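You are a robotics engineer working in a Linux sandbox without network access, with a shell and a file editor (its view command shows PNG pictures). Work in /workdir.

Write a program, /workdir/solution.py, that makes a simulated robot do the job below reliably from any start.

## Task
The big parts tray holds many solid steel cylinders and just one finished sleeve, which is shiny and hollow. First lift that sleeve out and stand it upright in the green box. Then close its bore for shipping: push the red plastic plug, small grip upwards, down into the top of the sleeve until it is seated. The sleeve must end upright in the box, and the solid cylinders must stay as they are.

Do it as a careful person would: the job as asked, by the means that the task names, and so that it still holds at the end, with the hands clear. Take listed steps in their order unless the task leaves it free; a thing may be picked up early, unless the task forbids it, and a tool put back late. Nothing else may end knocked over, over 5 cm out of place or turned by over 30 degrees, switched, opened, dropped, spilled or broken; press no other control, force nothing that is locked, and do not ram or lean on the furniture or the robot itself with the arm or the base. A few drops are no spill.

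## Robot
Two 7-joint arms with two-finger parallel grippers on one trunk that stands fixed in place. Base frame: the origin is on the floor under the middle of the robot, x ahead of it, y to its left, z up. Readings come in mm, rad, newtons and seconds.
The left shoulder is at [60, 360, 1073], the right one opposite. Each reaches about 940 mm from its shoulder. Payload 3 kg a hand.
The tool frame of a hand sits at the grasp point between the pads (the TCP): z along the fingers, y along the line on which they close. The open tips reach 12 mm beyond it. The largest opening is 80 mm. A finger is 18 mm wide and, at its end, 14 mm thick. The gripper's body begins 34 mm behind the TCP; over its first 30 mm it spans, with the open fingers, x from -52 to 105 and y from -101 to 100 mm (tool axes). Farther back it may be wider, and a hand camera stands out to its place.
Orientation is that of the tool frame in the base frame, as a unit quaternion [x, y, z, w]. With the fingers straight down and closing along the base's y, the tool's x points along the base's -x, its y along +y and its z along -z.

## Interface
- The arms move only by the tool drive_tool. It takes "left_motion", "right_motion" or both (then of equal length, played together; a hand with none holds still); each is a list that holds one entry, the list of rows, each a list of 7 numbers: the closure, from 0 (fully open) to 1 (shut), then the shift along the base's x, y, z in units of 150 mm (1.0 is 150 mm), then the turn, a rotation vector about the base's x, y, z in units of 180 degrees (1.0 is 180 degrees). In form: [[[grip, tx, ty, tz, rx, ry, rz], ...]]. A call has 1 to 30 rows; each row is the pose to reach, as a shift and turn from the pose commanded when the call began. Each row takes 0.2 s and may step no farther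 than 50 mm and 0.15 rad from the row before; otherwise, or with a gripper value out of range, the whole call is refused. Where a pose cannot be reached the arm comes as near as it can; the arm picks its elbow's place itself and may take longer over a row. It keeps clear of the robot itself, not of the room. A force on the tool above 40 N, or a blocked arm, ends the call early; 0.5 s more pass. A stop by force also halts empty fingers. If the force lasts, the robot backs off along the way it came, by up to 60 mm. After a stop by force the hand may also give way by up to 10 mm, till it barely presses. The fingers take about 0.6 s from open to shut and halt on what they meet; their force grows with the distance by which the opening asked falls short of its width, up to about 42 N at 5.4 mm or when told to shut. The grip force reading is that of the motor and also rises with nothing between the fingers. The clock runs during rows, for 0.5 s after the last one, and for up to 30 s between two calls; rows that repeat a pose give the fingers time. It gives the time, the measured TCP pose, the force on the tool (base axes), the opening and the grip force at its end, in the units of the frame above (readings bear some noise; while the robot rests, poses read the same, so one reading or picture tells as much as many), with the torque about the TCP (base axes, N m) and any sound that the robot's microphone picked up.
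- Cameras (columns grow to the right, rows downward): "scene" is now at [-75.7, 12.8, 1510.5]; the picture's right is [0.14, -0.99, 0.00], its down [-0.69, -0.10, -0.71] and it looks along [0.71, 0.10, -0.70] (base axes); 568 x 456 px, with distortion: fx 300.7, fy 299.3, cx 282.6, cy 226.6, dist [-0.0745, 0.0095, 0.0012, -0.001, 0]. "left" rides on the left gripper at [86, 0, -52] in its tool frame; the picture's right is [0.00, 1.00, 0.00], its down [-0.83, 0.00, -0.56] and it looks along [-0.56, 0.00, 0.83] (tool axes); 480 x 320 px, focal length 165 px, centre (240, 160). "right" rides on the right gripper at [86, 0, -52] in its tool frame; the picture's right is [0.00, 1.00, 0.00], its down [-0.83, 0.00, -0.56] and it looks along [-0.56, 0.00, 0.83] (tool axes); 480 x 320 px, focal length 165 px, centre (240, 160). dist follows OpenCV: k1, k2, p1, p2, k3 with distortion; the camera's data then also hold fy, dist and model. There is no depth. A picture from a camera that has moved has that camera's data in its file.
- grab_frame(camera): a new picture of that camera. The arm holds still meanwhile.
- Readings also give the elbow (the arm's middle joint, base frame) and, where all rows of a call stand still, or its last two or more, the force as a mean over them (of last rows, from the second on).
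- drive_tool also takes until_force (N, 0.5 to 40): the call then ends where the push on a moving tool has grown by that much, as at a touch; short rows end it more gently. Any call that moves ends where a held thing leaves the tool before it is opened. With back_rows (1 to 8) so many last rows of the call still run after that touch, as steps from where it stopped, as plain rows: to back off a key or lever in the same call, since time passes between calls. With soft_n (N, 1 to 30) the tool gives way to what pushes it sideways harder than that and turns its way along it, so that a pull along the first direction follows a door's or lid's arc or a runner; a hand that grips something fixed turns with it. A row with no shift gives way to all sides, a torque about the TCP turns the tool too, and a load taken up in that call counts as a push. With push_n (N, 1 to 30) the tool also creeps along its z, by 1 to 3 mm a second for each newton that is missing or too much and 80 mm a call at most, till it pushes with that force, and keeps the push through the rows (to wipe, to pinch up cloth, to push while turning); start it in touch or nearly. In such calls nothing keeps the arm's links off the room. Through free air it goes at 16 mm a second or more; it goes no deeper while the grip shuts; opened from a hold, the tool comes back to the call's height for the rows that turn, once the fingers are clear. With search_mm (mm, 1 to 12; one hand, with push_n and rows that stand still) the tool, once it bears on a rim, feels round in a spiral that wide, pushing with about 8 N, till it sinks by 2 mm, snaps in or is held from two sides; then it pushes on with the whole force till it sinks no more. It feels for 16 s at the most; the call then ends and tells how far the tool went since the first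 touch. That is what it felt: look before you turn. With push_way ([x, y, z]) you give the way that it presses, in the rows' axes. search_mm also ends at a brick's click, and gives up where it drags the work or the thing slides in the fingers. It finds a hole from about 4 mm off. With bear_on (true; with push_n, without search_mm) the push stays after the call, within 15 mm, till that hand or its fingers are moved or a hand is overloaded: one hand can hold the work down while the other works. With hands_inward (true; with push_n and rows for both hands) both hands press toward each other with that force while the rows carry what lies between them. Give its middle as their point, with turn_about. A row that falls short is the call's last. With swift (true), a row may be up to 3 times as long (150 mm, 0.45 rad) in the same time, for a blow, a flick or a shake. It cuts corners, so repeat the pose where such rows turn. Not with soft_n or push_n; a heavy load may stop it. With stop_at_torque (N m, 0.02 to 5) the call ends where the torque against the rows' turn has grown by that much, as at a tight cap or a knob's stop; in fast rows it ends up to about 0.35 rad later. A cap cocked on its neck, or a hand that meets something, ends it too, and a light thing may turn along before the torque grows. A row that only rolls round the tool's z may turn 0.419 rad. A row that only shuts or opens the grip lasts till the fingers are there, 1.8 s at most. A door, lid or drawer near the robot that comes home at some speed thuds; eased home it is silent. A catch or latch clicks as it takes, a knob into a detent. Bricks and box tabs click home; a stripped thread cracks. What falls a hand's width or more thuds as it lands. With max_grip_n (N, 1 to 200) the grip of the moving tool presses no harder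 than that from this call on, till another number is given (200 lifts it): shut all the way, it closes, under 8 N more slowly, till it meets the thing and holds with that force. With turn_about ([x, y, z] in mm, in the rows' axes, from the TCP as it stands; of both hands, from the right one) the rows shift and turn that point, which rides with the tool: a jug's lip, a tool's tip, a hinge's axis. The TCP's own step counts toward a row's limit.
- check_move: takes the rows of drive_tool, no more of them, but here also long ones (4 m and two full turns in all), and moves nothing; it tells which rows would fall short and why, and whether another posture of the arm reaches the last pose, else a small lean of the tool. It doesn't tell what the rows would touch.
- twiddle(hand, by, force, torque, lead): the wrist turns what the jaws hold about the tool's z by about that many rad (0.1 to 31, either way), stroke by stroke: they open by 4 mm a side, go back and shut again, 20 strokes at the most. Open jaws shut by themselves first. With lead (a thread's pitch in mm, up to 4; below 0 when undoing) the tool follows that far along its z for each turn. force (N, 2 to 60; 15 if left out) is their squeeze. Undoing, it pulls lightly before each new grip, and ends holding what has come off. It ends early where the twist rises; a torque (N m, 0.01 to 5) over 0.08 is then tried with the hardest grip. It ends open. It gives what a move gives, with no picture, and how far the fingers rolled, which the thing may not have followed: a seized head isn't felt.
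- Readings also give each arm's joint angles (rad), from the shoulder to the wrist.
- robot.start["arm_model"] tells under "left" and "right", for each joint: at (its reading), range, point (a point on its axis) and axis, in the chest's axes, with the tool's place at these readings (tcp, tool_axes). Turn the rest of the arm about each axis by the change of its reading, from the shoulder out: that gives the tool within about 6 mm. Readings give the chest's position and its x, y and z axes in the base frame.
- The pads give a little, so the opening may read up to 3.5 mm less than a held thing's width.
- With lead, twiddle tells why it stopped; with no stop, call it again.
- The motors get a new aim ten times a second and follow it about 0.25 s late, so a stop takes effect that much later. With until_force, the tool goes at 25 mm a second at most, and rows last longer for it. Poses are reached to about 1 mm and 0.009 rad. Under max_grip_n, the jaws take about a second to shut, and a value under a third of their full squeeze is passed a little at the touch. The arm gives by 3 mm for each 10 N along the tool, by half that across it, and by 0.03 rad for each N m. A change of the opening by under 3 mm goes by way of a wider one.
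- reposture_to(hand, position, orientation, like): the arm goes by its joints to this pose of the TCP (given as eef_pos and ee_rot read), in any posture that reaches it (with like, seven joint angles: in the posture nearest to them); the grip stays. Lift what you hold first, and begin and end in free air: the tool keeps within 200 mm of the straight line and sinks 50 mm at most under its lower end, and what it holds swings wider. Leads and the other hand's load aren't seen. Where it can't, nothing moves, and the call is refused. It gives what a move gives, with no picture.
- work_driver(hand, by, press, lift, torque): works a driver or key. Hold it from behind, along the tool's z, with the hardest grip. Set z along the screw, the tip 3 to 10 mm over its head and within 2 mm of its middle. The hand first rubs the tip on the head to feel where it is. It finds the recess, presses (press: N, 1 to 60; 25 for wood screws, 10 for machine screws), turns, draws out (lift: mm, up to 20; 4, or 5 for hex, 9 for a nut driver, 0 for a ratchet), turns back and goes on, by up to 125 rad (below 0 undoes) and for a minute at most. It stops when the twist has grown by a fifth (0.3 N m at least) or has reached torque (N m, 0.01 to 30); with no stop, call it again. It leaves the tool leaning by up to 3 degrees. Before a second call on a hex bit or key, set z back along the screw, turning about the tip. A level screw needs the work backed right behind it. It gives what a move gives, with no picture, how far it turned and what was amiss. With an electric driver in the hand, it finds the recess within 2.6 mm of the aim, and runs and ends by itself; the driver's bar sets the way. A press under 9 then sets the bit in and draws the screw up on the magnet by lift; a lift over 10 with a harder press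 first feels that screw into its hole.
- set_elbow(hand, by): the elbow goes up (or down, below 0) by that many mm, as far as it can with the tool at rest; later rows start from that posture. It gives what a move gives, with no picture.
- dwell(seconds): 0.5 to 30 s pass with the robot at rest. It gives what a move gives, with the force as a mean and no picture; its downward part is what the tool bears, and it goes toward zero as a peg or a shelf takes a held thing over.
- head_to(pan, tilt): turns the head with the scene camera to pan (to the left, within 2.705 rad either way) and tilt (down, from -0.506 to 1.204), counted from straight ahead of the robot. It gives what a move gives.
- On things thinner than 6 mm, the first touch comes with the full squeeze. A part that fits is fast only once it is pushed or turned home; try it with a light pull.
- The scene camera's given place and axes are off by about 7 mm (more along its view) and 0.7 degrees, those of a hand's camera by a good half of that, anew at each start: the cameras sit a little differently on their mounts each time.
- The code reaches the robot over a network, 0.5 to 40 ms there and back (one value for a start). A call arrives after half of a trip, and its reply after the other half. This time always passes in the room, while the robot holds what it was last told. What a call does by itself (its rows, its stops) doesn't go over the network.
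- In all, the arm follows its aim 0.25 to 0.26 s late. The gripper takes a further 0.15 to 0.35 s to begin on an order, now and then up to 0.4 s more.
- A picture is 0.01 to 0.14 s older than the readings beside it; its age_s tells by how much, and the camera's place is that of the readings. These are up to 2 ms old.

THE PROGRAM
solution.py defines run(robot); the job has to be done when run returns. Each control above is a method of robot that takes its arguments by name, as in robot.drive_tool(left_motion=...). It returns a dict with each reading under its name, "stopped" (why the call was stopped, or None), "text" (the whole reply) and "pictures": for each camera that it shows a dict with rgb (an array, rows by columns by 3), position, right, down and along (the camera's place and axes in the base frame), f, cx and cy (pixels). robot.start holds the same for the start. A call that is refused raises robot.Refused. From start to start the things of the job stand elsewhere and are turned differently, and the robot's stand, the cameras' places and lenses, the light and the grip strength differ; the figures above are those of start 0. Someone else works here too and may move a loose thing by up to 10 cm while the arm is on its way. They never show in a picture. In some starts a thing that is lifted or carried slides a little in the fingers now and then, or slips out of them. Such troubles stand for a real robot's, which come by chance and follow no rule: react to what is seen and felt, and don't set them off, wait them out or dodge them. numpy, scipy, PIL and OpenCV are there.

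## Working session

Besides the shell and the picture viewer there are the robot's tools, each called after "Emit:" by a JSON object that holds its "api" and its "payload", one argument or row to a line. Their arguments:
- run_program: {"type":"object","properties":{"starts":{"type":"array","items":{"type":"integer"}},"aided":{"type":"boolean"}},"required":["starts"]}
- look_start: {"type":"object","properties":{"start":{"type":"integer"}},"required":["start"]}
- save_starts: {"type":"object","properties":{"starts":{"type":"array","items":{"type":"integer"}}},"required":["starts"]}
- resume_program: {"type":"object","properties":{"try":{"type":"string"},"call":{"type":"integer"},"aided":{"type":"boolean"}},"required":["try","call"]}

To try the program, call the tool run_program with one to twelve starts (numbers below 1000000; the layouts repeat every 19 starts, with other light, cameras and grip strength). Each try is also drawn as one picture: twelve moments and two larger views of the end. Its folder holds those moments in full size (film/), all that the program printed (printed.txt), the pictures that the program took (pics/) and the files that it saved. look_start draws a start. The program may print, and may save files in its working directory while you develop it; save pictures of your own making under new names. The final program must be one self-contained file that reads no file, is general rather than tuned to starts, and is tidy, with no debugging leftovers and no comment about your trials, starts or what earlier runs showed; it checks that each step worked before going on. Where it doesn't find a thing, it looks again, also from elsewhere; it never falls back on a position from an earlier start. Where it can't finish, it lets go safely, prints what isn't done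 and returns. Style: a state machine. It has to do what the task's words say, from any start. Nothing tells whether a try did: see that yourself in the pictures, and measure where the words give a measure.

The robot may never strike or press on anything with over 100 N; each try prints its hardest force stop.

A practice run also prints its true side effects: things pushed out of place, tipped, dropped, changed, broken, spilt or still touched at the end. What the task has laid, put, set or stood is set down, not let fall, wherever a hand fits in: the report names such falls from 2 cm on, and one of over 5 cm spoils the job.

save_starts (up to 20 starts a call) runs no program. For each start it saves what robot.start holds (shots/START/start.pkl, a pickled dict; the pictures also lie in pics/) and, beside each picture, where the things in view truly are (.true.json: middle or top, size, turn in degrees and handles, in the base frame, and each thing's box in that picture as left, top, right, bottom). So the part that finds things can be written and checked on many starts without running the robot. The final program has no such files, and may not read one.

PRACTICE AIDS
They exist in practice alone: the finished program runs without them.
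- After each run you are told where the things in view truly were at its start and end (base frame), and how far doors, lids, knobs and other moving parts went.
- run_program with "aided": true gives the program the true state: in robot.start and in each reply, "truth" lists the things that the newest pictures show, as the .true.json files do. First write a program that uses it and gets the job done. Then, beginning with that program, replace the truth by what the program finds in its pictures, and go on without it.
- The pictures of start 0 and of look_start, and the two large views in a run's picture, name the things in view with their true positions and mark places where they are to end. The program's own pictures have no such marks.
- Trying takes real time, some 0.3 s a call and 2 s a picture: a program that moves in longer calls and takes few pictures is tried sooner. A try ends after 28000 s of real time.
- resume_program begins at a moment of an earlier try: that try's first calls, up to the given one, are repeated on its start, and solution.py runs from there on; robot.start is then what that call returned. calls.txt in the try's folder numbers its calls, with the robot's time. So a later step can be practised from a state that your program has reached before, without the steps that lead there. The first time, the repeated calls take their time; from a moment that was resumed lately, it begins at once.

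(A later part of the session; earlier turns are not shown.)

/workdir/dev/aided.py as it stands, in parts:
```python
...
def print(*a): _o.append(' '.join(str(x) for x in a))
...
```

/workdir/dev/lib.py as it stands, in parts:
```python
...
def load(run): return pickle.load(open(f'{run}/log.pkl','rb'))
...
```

View /tmp/ends.png

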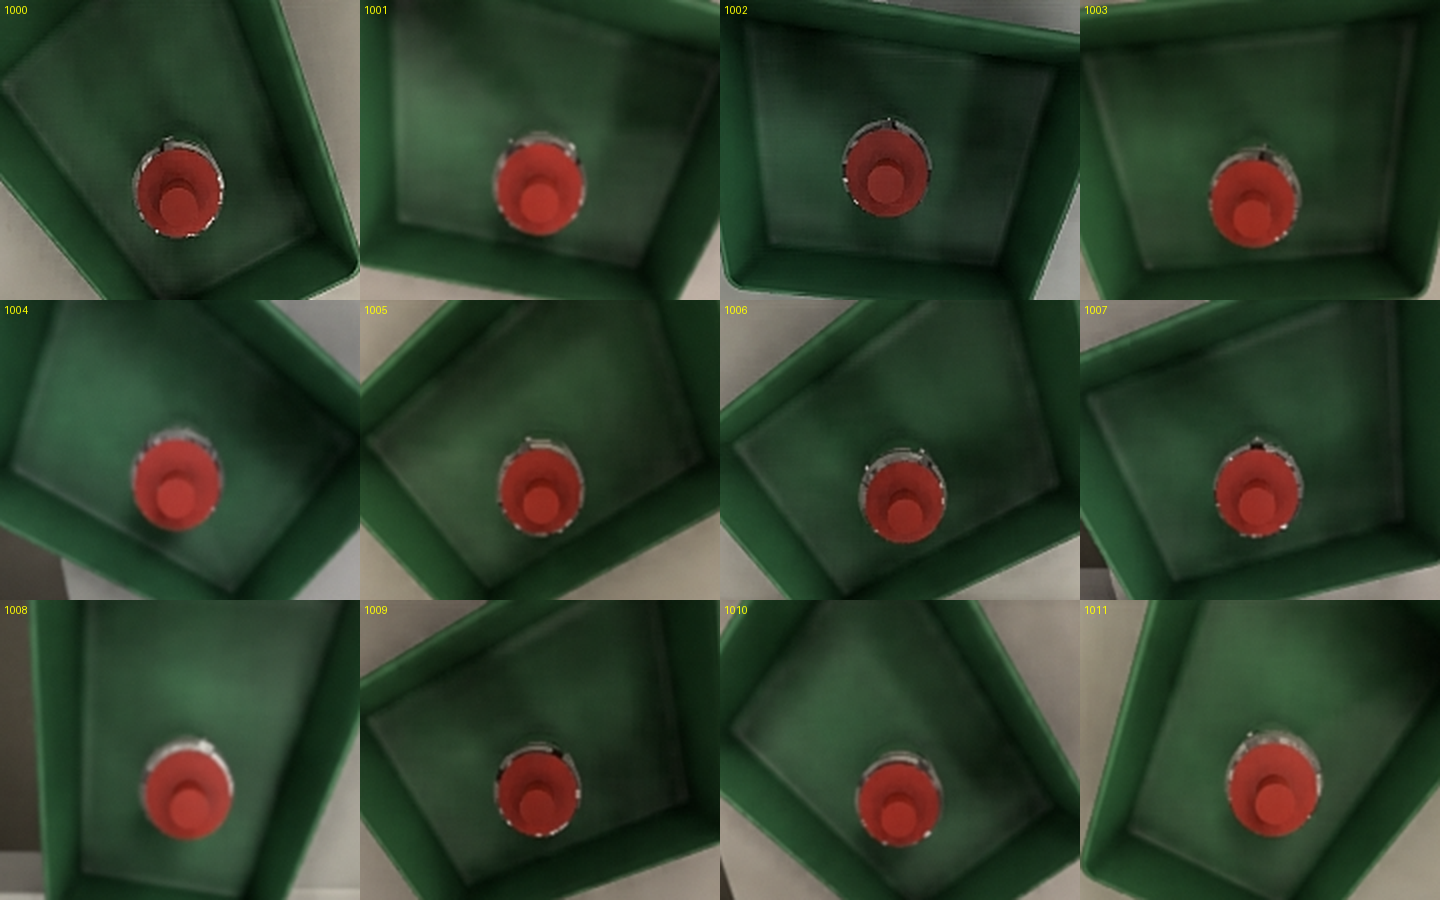

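Emit:
{"api": "run_program", "payload": {
  "starts": [1012,1013,1014,1015,1016,1017,1018,1019,1020,1021,1022,1023]
}}

```text
start 1012: the program ran to its end; ended at 90 s after 57 calls; force stops 0; side effects: none; picture: runs/033_start1012/film.png
truly, at the start (base frame, mm): turned sleeve middle [797.0, -208.0, 769.0], turned 170.0 degrees; pass box top [449.0, 260.0, 739.0], turned 108.0 degrees; bore plug middle [596.0, 337.0, 753.0], turned -57.0 degrees; sleeve bore top [797.0, -208.0, 780.0], turned 86.0 degrees; parts box middle [449.0, 260.0, 762.0], turned 108.0 degrees; steel blank middle [717.0, 277.0, 765.0], turned -68.0 degrees; steel blank middle [717.0, 169.0, 765.0], turned 123.0 degrees; steel blank middle [717.0, -79.0, 765.0], turned 84.0 degrees; steel blank middle [716.0, -11.0, 765.0], turned -166.0 degrees; steel blank middle [716.0, 99.0, 765.0], turned 153.0 degrees; steel blank middle [824.0, 277.0, 765.0], turned -100.0 degrees; parts scale tare button middle [699.0, 575.0, 754.0], slid to -0.0 (shut 0.0, open 2.0); steel blank middle [825.0, -81.0, 765.0], turned 173.0 degrees; steel blank middle [824.0, 168.0, 765.0], turned -58.0 degrees; steel blank middle [825.0, -10.0, 765.0], turned 91.0 degrees; steel blank middle [891.0, -260.0, 765.0], turned 130.0 degrees
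truly, at the end (base frame, mm): turned sleeve middle [454.0, 260.0, 768.0], turned 169.0 degrees; pass box top [449.0, 260.0, 739.0], turned 108.0 degrees; bore plug middle [454.0, 259.0, 797.0], turned -58.0 degrees; sleeve bore top [454.0, 260.0, 779.0], turned 86.0 degrees; parts box middle [449.0, 260.0, 762.0], turned 108.0 degrees; parts scale tare button middle [699.0, 575.0, 754.0], slid to -0.0 (shut 0.0, open 2.0); steel blank middle [717.0, 277.0, 765.0], turned -68.0 degrees; parts scale middle [785.0, 630.0, 744.0], turned -90.0 degrees
truly, parts that move: parts scale tare button slides from 0 (shut) to 2 (open) mm: -0 at the start, -0 to -0 on the way, -0 at the end

start 1013: the program ran to its end; ended at 107 s after 64 calls; force stops 0; side effects: none; picture: runs/033_start1013/film.png
truly, at the start (base frame, mm): turned sleeve middle [742.0, -365.0, 769.0], turned -175.0 degrees; pass box top [497.0, 43.0, 739.0], turned 49.0 degrees; bore plug middle [669.0, 349.0, 753.0], turned -70.0 degrees; sleeve bore top [742.0, -365.0, 780.0], turned 101.0 degrees; steel blank middle [767.0, 169.0, 765.0], turned 123.0 degrees; steel blank middle [766.0, 99.0, 765.0], turned 153.0 degrees; steel blank middle [767.0, 277.0, 765.0], turned -68.0 degrees; steel blank middle [766.0, -10.0, 765.0], turned -166.0 degrees; parts box middle [497.0, 43.0, 762.0], turned 49.0 degrees; steel blank middle [874.0, 169.0, 765.0], turned -58.0 degrees; steel blank middle [875.0, 99.0, 765.0], turned -33.0 degrees; steel blank middle [874.0, 278.0, 765.0], turned -100.0 degrees; steel blank middle [767.0, -79.0, 765.0], turned 84.0 degrees; steel blank middle [875.0, -10.0, 765.0], turned 91.0 degrees; steel blank middle [940.0, 170.0, 765.0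], turned 119.0 degrees; steel blank middle [941.0, 99.0, 765.0], turned -144.0 degrees
truly, at the end (base frame, mm): turned sleeve middle [498.0, 42.0, 768.0], turned -175.0 degrees; pass box top [497.0, 43.0, 739.0], turned 49.0 degrees; bore plug middle [498.0, 42.0, 797.0], turned -77.0 degrees; sleeve bore top [498.0, 42.0, 779.0], turned 101.0 degrees; steel blank middle [767.0, 277.0, 765.0], turned -68.0 degrees
truly, parts that move: parts scale tare button slides from 0 (shut) to 2 (open) mm: -0 at the start, -0 to -0 on the way, -0 at the end

start 1014: the program ran to its end; ended at 106 s after 69 calls; force stops 0; side effects: none; picture: runs/033_start1014/film.png
truly, at the start (base frame, mm): turned sleeve middle [765.0, -348.0, 764.0], turned 174.0 degrees; pass box top [563.0, 143.0, 739.0], turned 159.0 degrees; bore plug middle [534.0, 273.0, 753.0], turned 31.0 degrees; sleeve bore top [765.0, -348.0, 775.0], turned 91.0 degrees; steel blank middle [767.0, 227.0, 765.0], turned -68.0 degrees; steel blank middle [767.0, 119.0, 765.0], turned 123.0 degrees; parts box middle [563.0, 143.0, 762.0], turned 159.0 degrees; steel blank middle [766.0, 48.0, 765.0], turned 153.0 degrees; steel blank middle [874.0, 227.0, 765.0], turned -100.0 degrees; steel blank middle [874.0, 118.0, 765.0], turned -58.0 degrees; steel blank middle [875.0, 49.0, 765.0], turned -33.0 degrees; steel blank middle [766.0, -61.0, 765.0], turned -166.0 degrees; steel blank middle [940.0, 226.0, 765.0], turned 49.0 degrees; steel blank middle [940.0, 119.0, 765.0], turned 119.0 degrees; steel blank middle [941.0, 49.0, 765.0], turned -144.0 degrees
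truly, at the end (base frame, mm): turned sleeve middle [565.0, 145.0, 768.0], turned 175.0 degrees; pass box top [563.0, 143.0, 739.0], turned 159.0 degrees; bore plug middle [565.0, 145.0, 797.0], turned 29.0 degrees; sleeve bore top [565.0, 145.0, 779.0], turned 92.0 degrees; parts scale tare button middle [749.0, 525.0, 754.0], slid to -0.0 (shut 0.0, open 2.0); parts box middle [563.0, 143.0, 762.0], turned 159.0 degrees
truly, parts that move: parts scale tare button slides from 0 (shut) to 2 (open) mm: -0 at the start, -0 to -0 on the way, -0 at the end

start 1015: the program ran to its end; ended at 170 s after 110 calls; force stops 0; side effects: none; picture: runs/033_start1015/film.png
truly, at the start (base frame, mm): turned sleeve middle [745.0, -207.0, 764.0], turned -3.0 degrees; pass box top [470.0, 255.0, 739.0], turned -121.0 degrees; bore plug middle [636.0, 245.0, 753.0], turned 143.0 degrees; sleeve bore top [745.0, -207.0, 775.0], turned -87.0 degrees; parts box middle [470.0, 255.0, 762.0], turned -121.0 degrees; steel blank middle [717.0, -29.0, 765.0], turned 84.0 degrees; steel blank middle [891.0, -210.0, 765.0], turned 130.0 degrees; steel blank middle [891.0, -317.0, 765.0], turned -89.0 degrees; steel blank middle [892.0, -139.0, 765.0], turned 5.0 degrees; steel blank middle [825.0, -31.0, 765.0], turned 173.0 degrees; steel blank middle [716.0, 39.0, 765.0], turned -166.0 degrees; steel blank middle [717.0, 219.0, 765.0], turned 123.0 degrees; steel blank middle [716.0, 149.0, 765.0], turned 153.0 degrees; steel blank middle [892.0, -388.0, 765.0], turned -33.0 degrees; steel blank middle [717.0, 327.0, 765.0], turned -68.0 degrees; steel blank middle [891.0, -30.0, 765.0], turned -32.0 degrees
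truly, at the end (base frame, mm): turned sleeve middle [470.0, 256.0, 768.0], turned -15.0 degrees; pass box top [470.0, 255.0, 739.0], turned -121.0 degrees; bore plug middle [470.0, 256.0, 797.0], turned 149.0 degrees; sleeve bore top [470.0, 256.0, 779.0], turned -99.0 degrees; parts box middle [470.0, 255.0, 762.0], turned -121.0 degrees; parts scale tare button middle [699.0, 625.0, 754.0], slid to -0.0 (shut 0.0, open 2.0); steel blank middle [717.0, 327.0, 765.0], turned -68.0 degrees; steel blank middle [717.0, 219.0, 765.0], turned 123.0 degrees
truly, parts that move: parts scale tare button slides from 0 (shut) to 2 (open) mm: -0 at the start, -0 to -0 on the way, -0 at the end

start 1016: the program ran to its end; ended at 90 s after 56 calls; force stops 0; side effects: none; picture: runs/033_start1016/film.png
truly, at the start (base frame, mm): turned sleeve middle [680.0, -146.0, 764.0], turned 131.0 degrees; pass box top [512.0, 91.0, 739.0], turned -123.0 degrees; bore plug middle [421.0, 215.0, 753.0], turned -164.0 degrees; sleeve bore top [680.0, -146.0, 775.0], turned 47.0 degrees; steel blank middle [667.0, 277.0, 765.0], turned -68.0 degrees; steel blank middle [667.0, 169.0, 765.0], turned 123.0 degrees; steel blank middle [666.0, 99.0, 765.0], turned 153.0 degrees; steel blank middle [774.0, 278.0, 765.0], turned -100.0 degrees; parts box middle [512.0, 91.0, 762.0], turned -123.0 degrees; steel blank middle [774.0, 169.0, 765.0], turned -58.0 degrees; steel blank middle [775.0, 99.0, 765.0], turned -33.0 degrees; steel blank middle [841.0, -259.0, 765.0], turned 130.0 degrees; steel blank middle [667.0, -79.0, 765.0], turned 84.0 degrees; steel blank middle [841.0, -367.0, 765.0], turned -89.0 degrees; steel blank middle [840.0, 276.0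, 765.0], turned 49.0 degrees; steel blank middle [840.0, 170.0, 765.0], turned 119.0 degrees
truly, at the end (base frame, mm): turned sleeve middle [515.0, 90.0, 768.0], turned 160.0 degrees; pass box top [512.0, 91.0, 739.0], turned -123.0 degrees; bore plug middle [515.0, 90.0, 797.0], turned -164.0 degrees; sleeve bore top [515.0, 90.0, 779.0], turned 76.0 degrees; steel blank middle [667.0, 277.0, 765.0], turned -68.0 degrees; parts scale middle [735.0, 630.0, 744.0], turned -90.0 degrees; steel blank middle [774.0, 278.0, 765.0], turned -100.0 degrees; steel blank middle [667.0, 169.0, 765.0], turned 123.0 degrees; steel blank middle [841.0, -367.0, 765.0], turned -89.0 degrees; steel blank middle [842.0, -437.0, 765.0], turned -33.0 degrees
truly, parts that move: parts scale tare button slides from 0 (shut) to 2 (open) mm: -0 at the start, -0 to -0 on the way, -0 at the end

start 1017: the program ran to its end; ended at 97 s after 63 calls; force stops 0; side effects: none; picture: runs/033_start1017/film.png
truly, at the start (base frame, mm): turned sleeve middle [744.0, -174.0, 764.0], turned 146.0 degrees; pass box top [380.0, 81.0, 739.0], turned -171.0 degrees; bore plug middle [538.0, 246.0, 753.0], turned 141.0 degrees; sleeve bore top [744.0, -174.0, 775.0], turned 62.0 degrees; parts box middle [380.0, 81.0, 762.0], turned -171.0 degrees; steel blank middle [667.0, 169.0, 765.0], turned 123.0 degrees; steel blank middle [666.0, 99.0, 765.0], turned 153.0 degrees; steel blank middle [667.0, 277.0, 765.0], turned -68.0 degrees; steel blank middle [666.0, -10.0, 765.0], turned -166.0 degrees; steel blank middle [774.0, 169.0, 765.0], turned -58.0 degrees; steel blank middle [775.0, 99.0, 765.0], turned -33.0 degrees; steel blank middle [667.0, -79.0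, 765.0], turned 84.0 degrees; steel blank middle [774.0, 278.0, 765.0], turned -100.0 degrees; steel blank middle [775.0, -10.0, 765.0], turned 91.0 degrees; steel blank middle [841.0, -259.0, 765.0], turned 130.0 degrees; steel blank middle [841.0, -367.0, 765.0], turned -89.0 degrees
truly, at the end (base frame, mm): turned sleeve middle [382.0, 79.0, 768.0], turned 145.0 degrees; pass box top [380.0, 81.0, 739.0], turned -171.0 degrees; bore plug middle [381.0, 79.0, 797.0], turned 140.0 degrees; sleeve bore top [382.0, 79.0, 779.0], turned 62.0 degrees; steel blank middle [667.0, 277.0, 765.0], turned -68.0 degrees; parts scale middle [735.0, 630.0, 744.0], turned -90.0 degrees; steel blank middle [774.0, 278.0, 765.0], turned -100.0 degrees; steel blank middle [667.0, 169.0, 765.0], turned 123.0 degrees; steel blank middle [841.0, -367.0, 765.0], turned -89.0 degrees
truly, parts that move: parts scale tare button slides from 0 (shut) to 2 (open) mm: -0 at the start, -0 to -0 on the way, -0 at the end

start 1018: the program ran to its end; ended at 94 s after 56 calls; force stops 0; side effects: none; picture: runs/033_start1018/film.png
truly, at the start (base frame, mm): turned sleeve middle [716.0, -435.0, 764.0], turned 165.0 degrees; pass box top [468.0, 218.0, 739.0], turned -73.0 degrees; bore plug middle [461.0, 57.0, 753.0], turned 58.0 degrees; sleeve bore top [716.0, -435.0, 775.0], turned 82.0 degrees; steel blank middle [717.0, 169.0, 765.0], turned 123.0 degrees; steel blank middle [716.0, 99.0, 765.0], turned 153.0 degrees; parts box middle [468.0, 218.0, 762.0], turned -73.0 degrees; steel blank middle [717.0, 277.0, 765.0], turned -68.0 degrees; steel blank middle [716.0, -10.0, 765.0], turned -166.0 degrees; steel blank middle [824.0, 169.0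, 765.0], turned -58.0 degrees; steel blank middle [825.0, 99.0, 765.0], turned -33.0 degrees; steel blank middle [717.0, -79.0, 765.0], turned 84.0 degrees; steel blank middle [824.0, 278.0, 765.0], turned -100.0 degrees; steel blank middle [891.0, -367.0, 765.0], turned -89.0 degrees; steel blank middle [892.0, -437.0, 765.0], turned -33.0 degrees; steel blank middle [825.0, -10.0, 765.0], turned 91.0 degrees
truly, at the end (base frame, mm): turned sleeve middle [472.0, 219.0, 768.0], turned 165.0 degrees; pass box top [468.0, 218.0, 739.0], turned -73.0 degrees; bore plug middle [471.0, 218.0, 797.0], turned 58.0 degrees; sleeve bore top [472.0, 219.0, 779.0], turned 82.0 degrees; parts scale tare button middle [699.0, 575.0, 754.0], slid to -0.0 (shut 0.0, open 2.0); parts box middle [468.0, 218.0, 762.0], turned -73.0 degrees; steel blank middle [717.0, 277.0, 765.0], turned -68.0 degrees; parts scale middle [785.0, 630.0, 744.0], turned -90.0 degrees
truly, parts that move: parts scale tare button slides from 0 (shut) to 2 (open) mm: -0 at the start, -0 to -0 on the way, -0 at the end

start 1019: the program ran to its end; ended at 94 s after 57 calls; force stops 0; side effects: none; picture: runs/033_start1019/film.png
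truly, at the start (base frame, mm): turned sleeve middle [784.0, -214.0, 769.0], turned -123.0 degrees; pass box top [613.0, 250.0, 739.0], turned 31.0 degrees; bore plug middle [435.0, 140.0, 753.0], turned -153.0 degrees; sleeve bore top [784.0, -214.0, 780.0], turned 153.0 degrees; parts box middle [613.0, 250.0, 762.0], turned 31.0 degrees; steel blank middle [767.0, -79.0, 765.0], turned 84.0 degrees; steel blank middle [767.0, 277.0, 765.0], turned -68.0 degrees; steel blank middle [767.0, 169.0, 765.0], turned 123.0 degrees; steel blank middle [766.0, 98.0, 765.0], turned 153.0 degrees; steel blank middle [766.0, -11.0, 765.0], turned -166.0 degrees; steel blank middle [875.0, -81.0, 765.0], turned 173.0 degrees; steel blank middle [941.0, -260.0, 765.0], turned 130.0 degrees; steel blank middle [942.0, -189.0, 765.0], turned 5.0 degrees
truly, at the end (base frame, mm): turned sleeve middle [616.0, 251.0, 768.0], turned -76.0 degrees; pass box top [613.0, 250.0, 739.0], turned 31.0 degrees; bore plug middle [616.0, 252.0, 797.0], turned -153.0 degrees; sleeve bore top [616.0, 251.0, 779.0], turned -159.0 degrees; parts box middle [613.0, 250.0, 762.0], turned 31.0 degrees; parts scale tare button middle [749.0, 575.0, 754.0], slid to -0.0 (shut 0.0, open 2.0); steel blank middle [767.0, 277.0, 765.0], turned -68.0 degrees
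truly, parts that move: parts scale tare button slides from 0 (shut) to 2 (open) mm: -0 at the start, -0 to -0 on the way, -0 at the end

start 1020: the program ran to its end; ended at 91 s after 56 calls; force stops 0; side effects: none; picture: runs/033_start1020/film.png
truly, at the start (base frame, mm): turned sleeve middle [685.0, -341.0, 764.0], turned -54.0 degrees; pass box top [452.0, 84.0, 739.0], turned -102.0 degrees; bore plug middle [526.0, 267.0, 753.0], turned 62.0 degrees; sleeve bore top [685.0, -341.0, 775.0], turned -137.0 degrees; steel blank middle [666.0, 99.0, 765.0], turned 153.0 degrees; steel blank middle [667.0, 169.0, 765.0], turned 123.0 degrees; steel blank middle [666.0, -11.0, 765.0], turned -166.0 degrees; steel blank middle [775.0, 99.0, 765.0], turned -33.0 degrees; steel blank middle [774.0, 168.0, 765.0], turned -58.0 degrees; steel blank middle [667.0, 277.0, 765.0], turned -68.0 degrees; parts box middle [452.0, 84.0, 762.0], turned -102.0 degrees; steel blank middle [775.0, -10.0, 765.0], turned 91.0 degrees; steel blank middle [667.0, -79.0, 765.0], turned 84.0 degrees; steel blank middle [774.0, 277.0, 765.0], turned -100.0 degrees; steel blank middle [841.0, 99.0, 765.0], turned -144.0 degrees; steel blank middle [840.0, 169.0, 765.0], turned 119.0 degrees
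truly, at the end (base frame, mm): turned sleeve middle [456.0, 84.0, 768.0], turned -53.0 degrees; pass box top [452.0, 84.0, 739.0], turned -102.0 degrees; bore plug middle [456.0, 84.0, 797.0], turned 62.0 degrees; sleeve bore top [456.0, 84.0, 779.0], turned -137.0 degrees; steel blank middle [667.0, 277.0, 765.0], turned -68.0 degrees; parts scale middle [735.0, 630.0, 744.0], turned -90.0 degrees; steel blank middle [774.0, 277.0, 765.0], turned -100.0 degrees; steel blank middle [667.0, 169.0, 765.0], turned 123.0 degrees
truly, parts that move: parts scale tare button slides from 0 (shut) to 2 (open) mm: -0 at the start, -0 to -0 on the way, -0 at the end

start 1021: the program ran to its end; ended at 104 s after 65 calls; force stops 0; side effects: none; picture: runs/033_start1021/film.png
truly, at the start (base frame, mm): turned sleeve middle [691.0, -422.0, 769.0], turned 86.0 degrees; pass box top [565.0, 56.0, 739.0], turned -97.0 degrees; bore plug middle [416.0, 134.0, 753.0], turned 82.0 degrees; sleeve bore top [691.0, -422.0, 780.0], turned 3.0 degrees; parts box middle [565.0, 56.0, 762.0], turned -97.0 degrees; steel blank middle [717.0, 119.0, 765.0], turned 123.0 degrees; steel blank middle [716.0, 49.0, 765.0], turned 153.0 degrees; steel blank middle [717.0, 227.0, 765.0], turned -68.0 degrees; steel blank middle [716.0, -61.0, 765.0], turned -166.0 degrees; steel blank middle [824.0, 118.0, 765.0], turned -58.0 degrees; steel blank middle [825.0, 49.0, 765.0], turned -33.0 degrees; steel blank middle [717.0, -129.0, 765.0], turned 84.0 degrees; steel blank middle [824.0, 227.0, 765.0], turned -100.0 degrees; steel blank middle [825.0, -60.0, 765.0], turned 91.0 degrees; steel blank middle [890.0, 119.0, 765.0], turned 119.0 degrees; steel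 blank middle [891.0, 49.0, 765.0], turned -144.0 degrees
truly, at the end (base frame, mm): turned sleeve middle [567.0, 56.0, 768.0], turned 86.0 degrees; pass box top [565.0, 56.0, 739.0], turned -97.0 degrees; bore plug middle [567.0, 56.0, 797.0], turned 78.0 degrees; sleeve bore top [567.0, 56.0, 779.0], turned 2.0 degrees; parts scale tare button middle [699.0, 525.0, 754.0], slid to -0.0 (shut 0.0, open 2.0); parts scale middle [785.0, 580.0, 744.0], turned -90.0 degrees; steel blank middle [717.0, 227.0, 765.0], turned -68.0 degrees; steel blank middle [717.0, -129.0, 765.0], turned 84.0 degrees
truly, parts that move: parts scale tare button slides from 0 (shut) to 2 (open) mm: -0 at the start, -0 to -0 on the way, -0 at the end

start 1022: the program ran to its end; ended at 90 s after 56 calls; force stops 0; side effects: none; picture: runs/033_start1022/film.png
truly, at the start (base frame, mm): turned sleeve middle [749.0, -262.0, 764.0], turned -66.0 degrees; pass box top [485.0, 95.0, 739.0], turned 95.0 degrees; bore plug middle [493.0, 267.0, 753.0], turned -71.0 degrees; sleeve bore top [749.0, -262.0, 775.0], turned -150.0 degrees; steel blank middle [717.0, 169.0, 765.0], turned 123.0 degrees; steel blank middle [716.0, 99.0, 765.0], turned 153.0 degrees; steel blank middle [717.0, 277.0, 765.0], turned -68.0 degrees; steel blank middle [824.0, 168.0, 765.0], turned -58.0 degrees; parts box middle [485.0, 95.0, 762.0], turned 95.0 degrees; steel blank middle [825.0, 99.0, 765.0], turned -33.0 degrees; steel blank middle [716.0, -11.0, 765.0], turned -166.0 degrees; steel blank middle [824.0, 277.0, 765.0], turned -100.0 degrees; steel blank middle [890.0, 169.0, 765.0], turned 119.0 degrees; steel blank middle [891.0, 99.0, 765.0], turned -144.0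 degrees; steel blank middle [825.0, -10.0, 765.0], turned 91.0 degrees; steel blank middle [890.0, 276.0, 765.0], turned 49.0 degrees
truly, at the end (base frame, mm): turned sleeve middle [488.0, 95.0, 768.0], turned -66.0 degrees; pass box top [485.0, 95.0, 739.0], turned 95.0 degrees; bore plug middle [488.0, 95.0, 797.0], turned -68.0 degrees; sleeve bore top [488.0, 95.0, 779.0], turned -150.0 degrees; steel blank middle [717.0, 277.0, 765.0], turned -68.0 degrees; parts scale middle [785.0, 630.0, 744.0], turned -90.0 degrees
truly, parts that move: parts scale tare button slides from 0 (shut) to 2 (open) mm: -0 at the start, -0 to -0 on the way, -0 at the end

start 1023: the program ran to its end; ended at 363 s after 211 calls; force stops 0; side effects: none; picture: runs/033_start1023/film.png
truly, at the start (base frame, mm): turned sleeve middle [773.0, -209.0, 769.0], turned -141.0 degrees; pass box top [458.0, 23.0, 739.0], turned 59.0 degrees; bore plug middle [478.0, 421.0, 753.0], turned -108.0 degrees; sleeve bore top [773.0, -209.0, 780.0], turned 136.0 degrees; parts box middle [458.0, 23.0, 762.0], turned 59.0 degrees; steel blank middle [717.0, 277.0, 765.0], turned -68.0 degrees; steel blank middle [717.0, 169.0, 765.0], turned 123.0 degrees; steel blank middle [716.0, 99.0, 765.0], turned 153.0 degrees; steel blank middle [717.0, -79.0, 765.0], turned 84.0 degrees; steel blank middle [716.0, -11.0, 765.0], turned -166.0 degrees
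truly, at the end (base frame, mm): turned sleeve middle [462.0, 22.0, 768.0], turned 23.0 degrees; pass box top [458.0, 23.0, 739.0], turned 59.0 degrees; bore plug middle [462.0, 23.0, 797.0], turned -61.0 degrees; sleeve bore top [462.0, 22.0, 779.0], turned -61.0 degrees; steel blank middle [717.0, 277.0, 765.0], turned -68.0 degrees; parts scale middle [785.0, 630.0, 744.0], turned -90.0 degrees
truly, parts that move: parts scale tare button slides from 0 (shut) to 2 (open) mm: -0 at the start, -0 to -0 on the way, -0 at the end; comparator zero button slides from 0 (shut) to 4 (open) mm: -0 at the start, -0 to -0 on the way, -0 at the end
```

```bash
cd /workdir; cat runs/033*/printed.txt; md5sum solution.py runs/033_start1023/solution.py; python - <<'E'
import glob,json
from PIL import Image,ImageDraw
def strip(runs,name,cols=8):
    tiles=[]
    for r in runs:
        d=glob.glob(f'runs/03[23]_start{r}')[0]
        fs=sorted(f for f in glob.glob(d+'/pics/*.png') if 'scene' not in f and '/000' not in f)
        row=[]
        for f in fs:
            j=json.load(open(f[:-3]+'json'))
            if j['position'][2]>990: continue
            im=Image.open(f).crop((120,0,360,240)).resize((180,180),Image.LANCZOS);ImageDraw.Draw(im).text((3,3),f'{r} {f.split("/")[-1][:5]}',fill='yellow');row.append(im)
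        row=row[:-2];tiles+=row+[None]*(-len(row)%cols)
    o=Image.new('RGB',(cols*180,len(tiles)//cols*180))
    for k,t in enumerate(tiles):
        if t:o.paste(t,(k%cols*180,k//cols*180))
    o.save(name);print(o.size)
strip([1003,1010,1015,1023],'/tmp/long.png',10)
strip([1000,1001,1002,1013,1014,1017,1021],'/tmp/mid.png',12)
E
```

```text
e77f1c7717f8e8ce1c4fce384e86b672  solution.py
e77f1c7717f8e8ce1c4fce384e86b672  runs/033_start1023/solution.py
(1800, 1620)
(2160, 1440)
```

View /tmp/long.png

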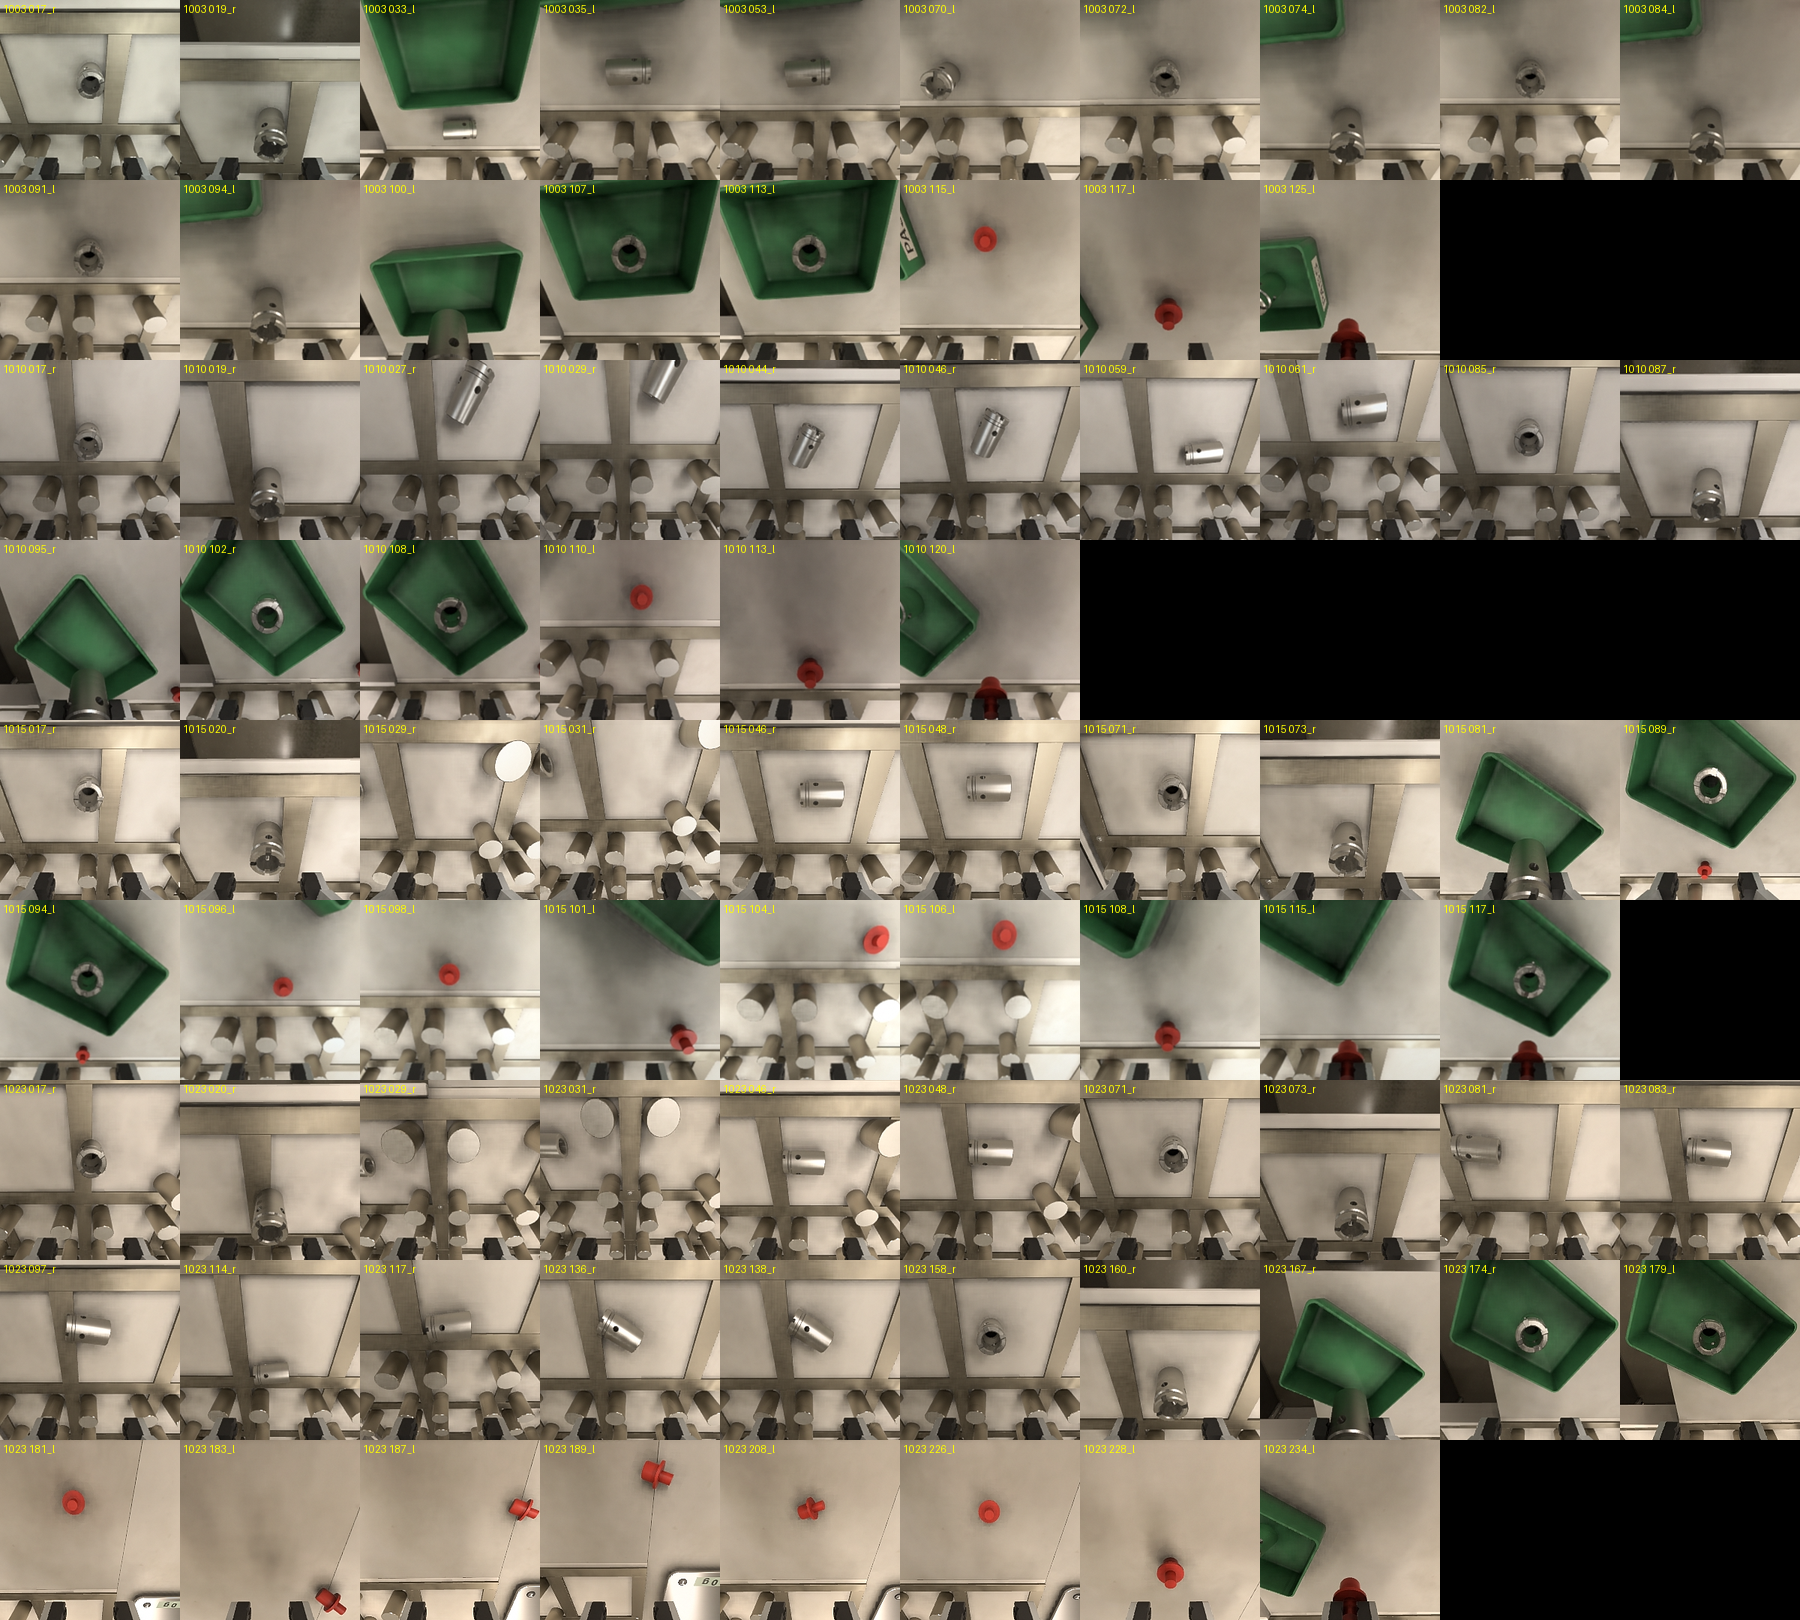

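View /tmp/mid.png

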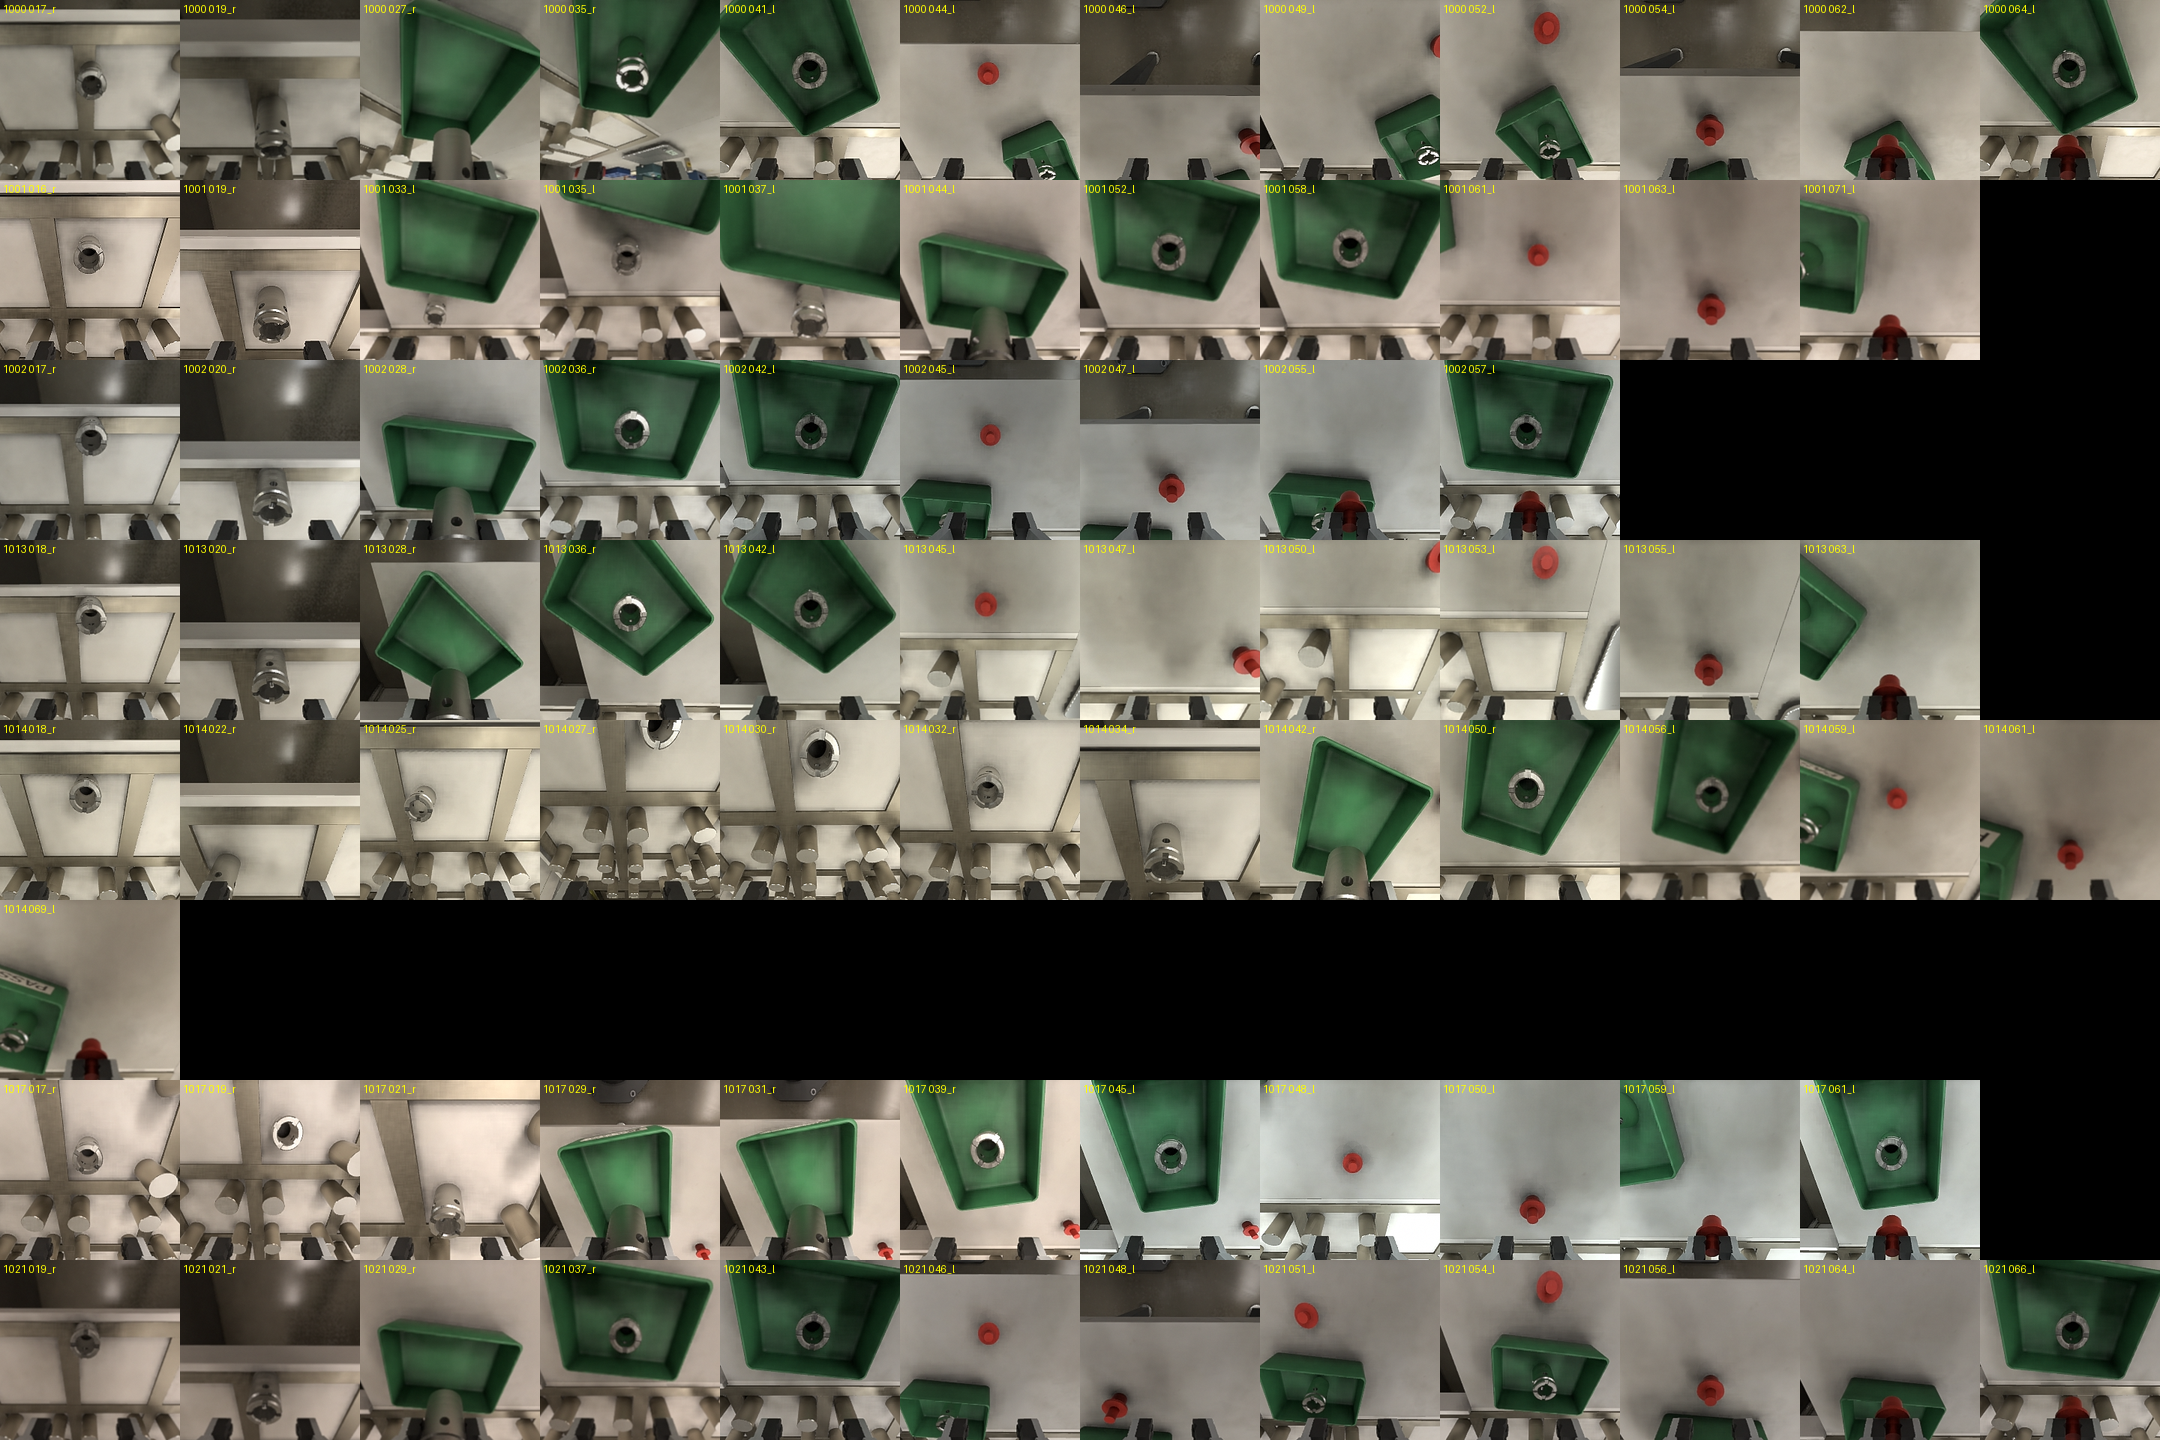

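```bash
cd /workdir && md5sum solution.py dev/final_032.py && wc -l solution.py && python3 -c "import ast;ast.parse(open('solution.py').read());print('parses')" && grep -nE "open\(|truth|pickle|imwrite|\.save\(|np\.load" solution.py; grep -n "print(" solution.py
```

```text
e77f1c7717f8e8ce1c4fce384e86b672  solution.py
e77f1c7717f8e8ce1c4fce384e86b672  dev/final_032.py
1359 solution.py
parses
769:                print("Stopping: the step", state.__name__, "keeps failing.")
774:                print("Stopping: the step", state.__name__, "could not be carried out:", repr(error))
1107:        print("The green box was not found.")
1126:        print("The sleeve was not found.")
1179:            print("The sleeve is out of reach.")
1223:        print("The plug was not found.")
1269:            print("The plug is out of reach.")
1353:            print("Not done: the sleeve does not stand in the green box.")
1355:            print("Not done: the plug is not seated in the sleeve.")
```

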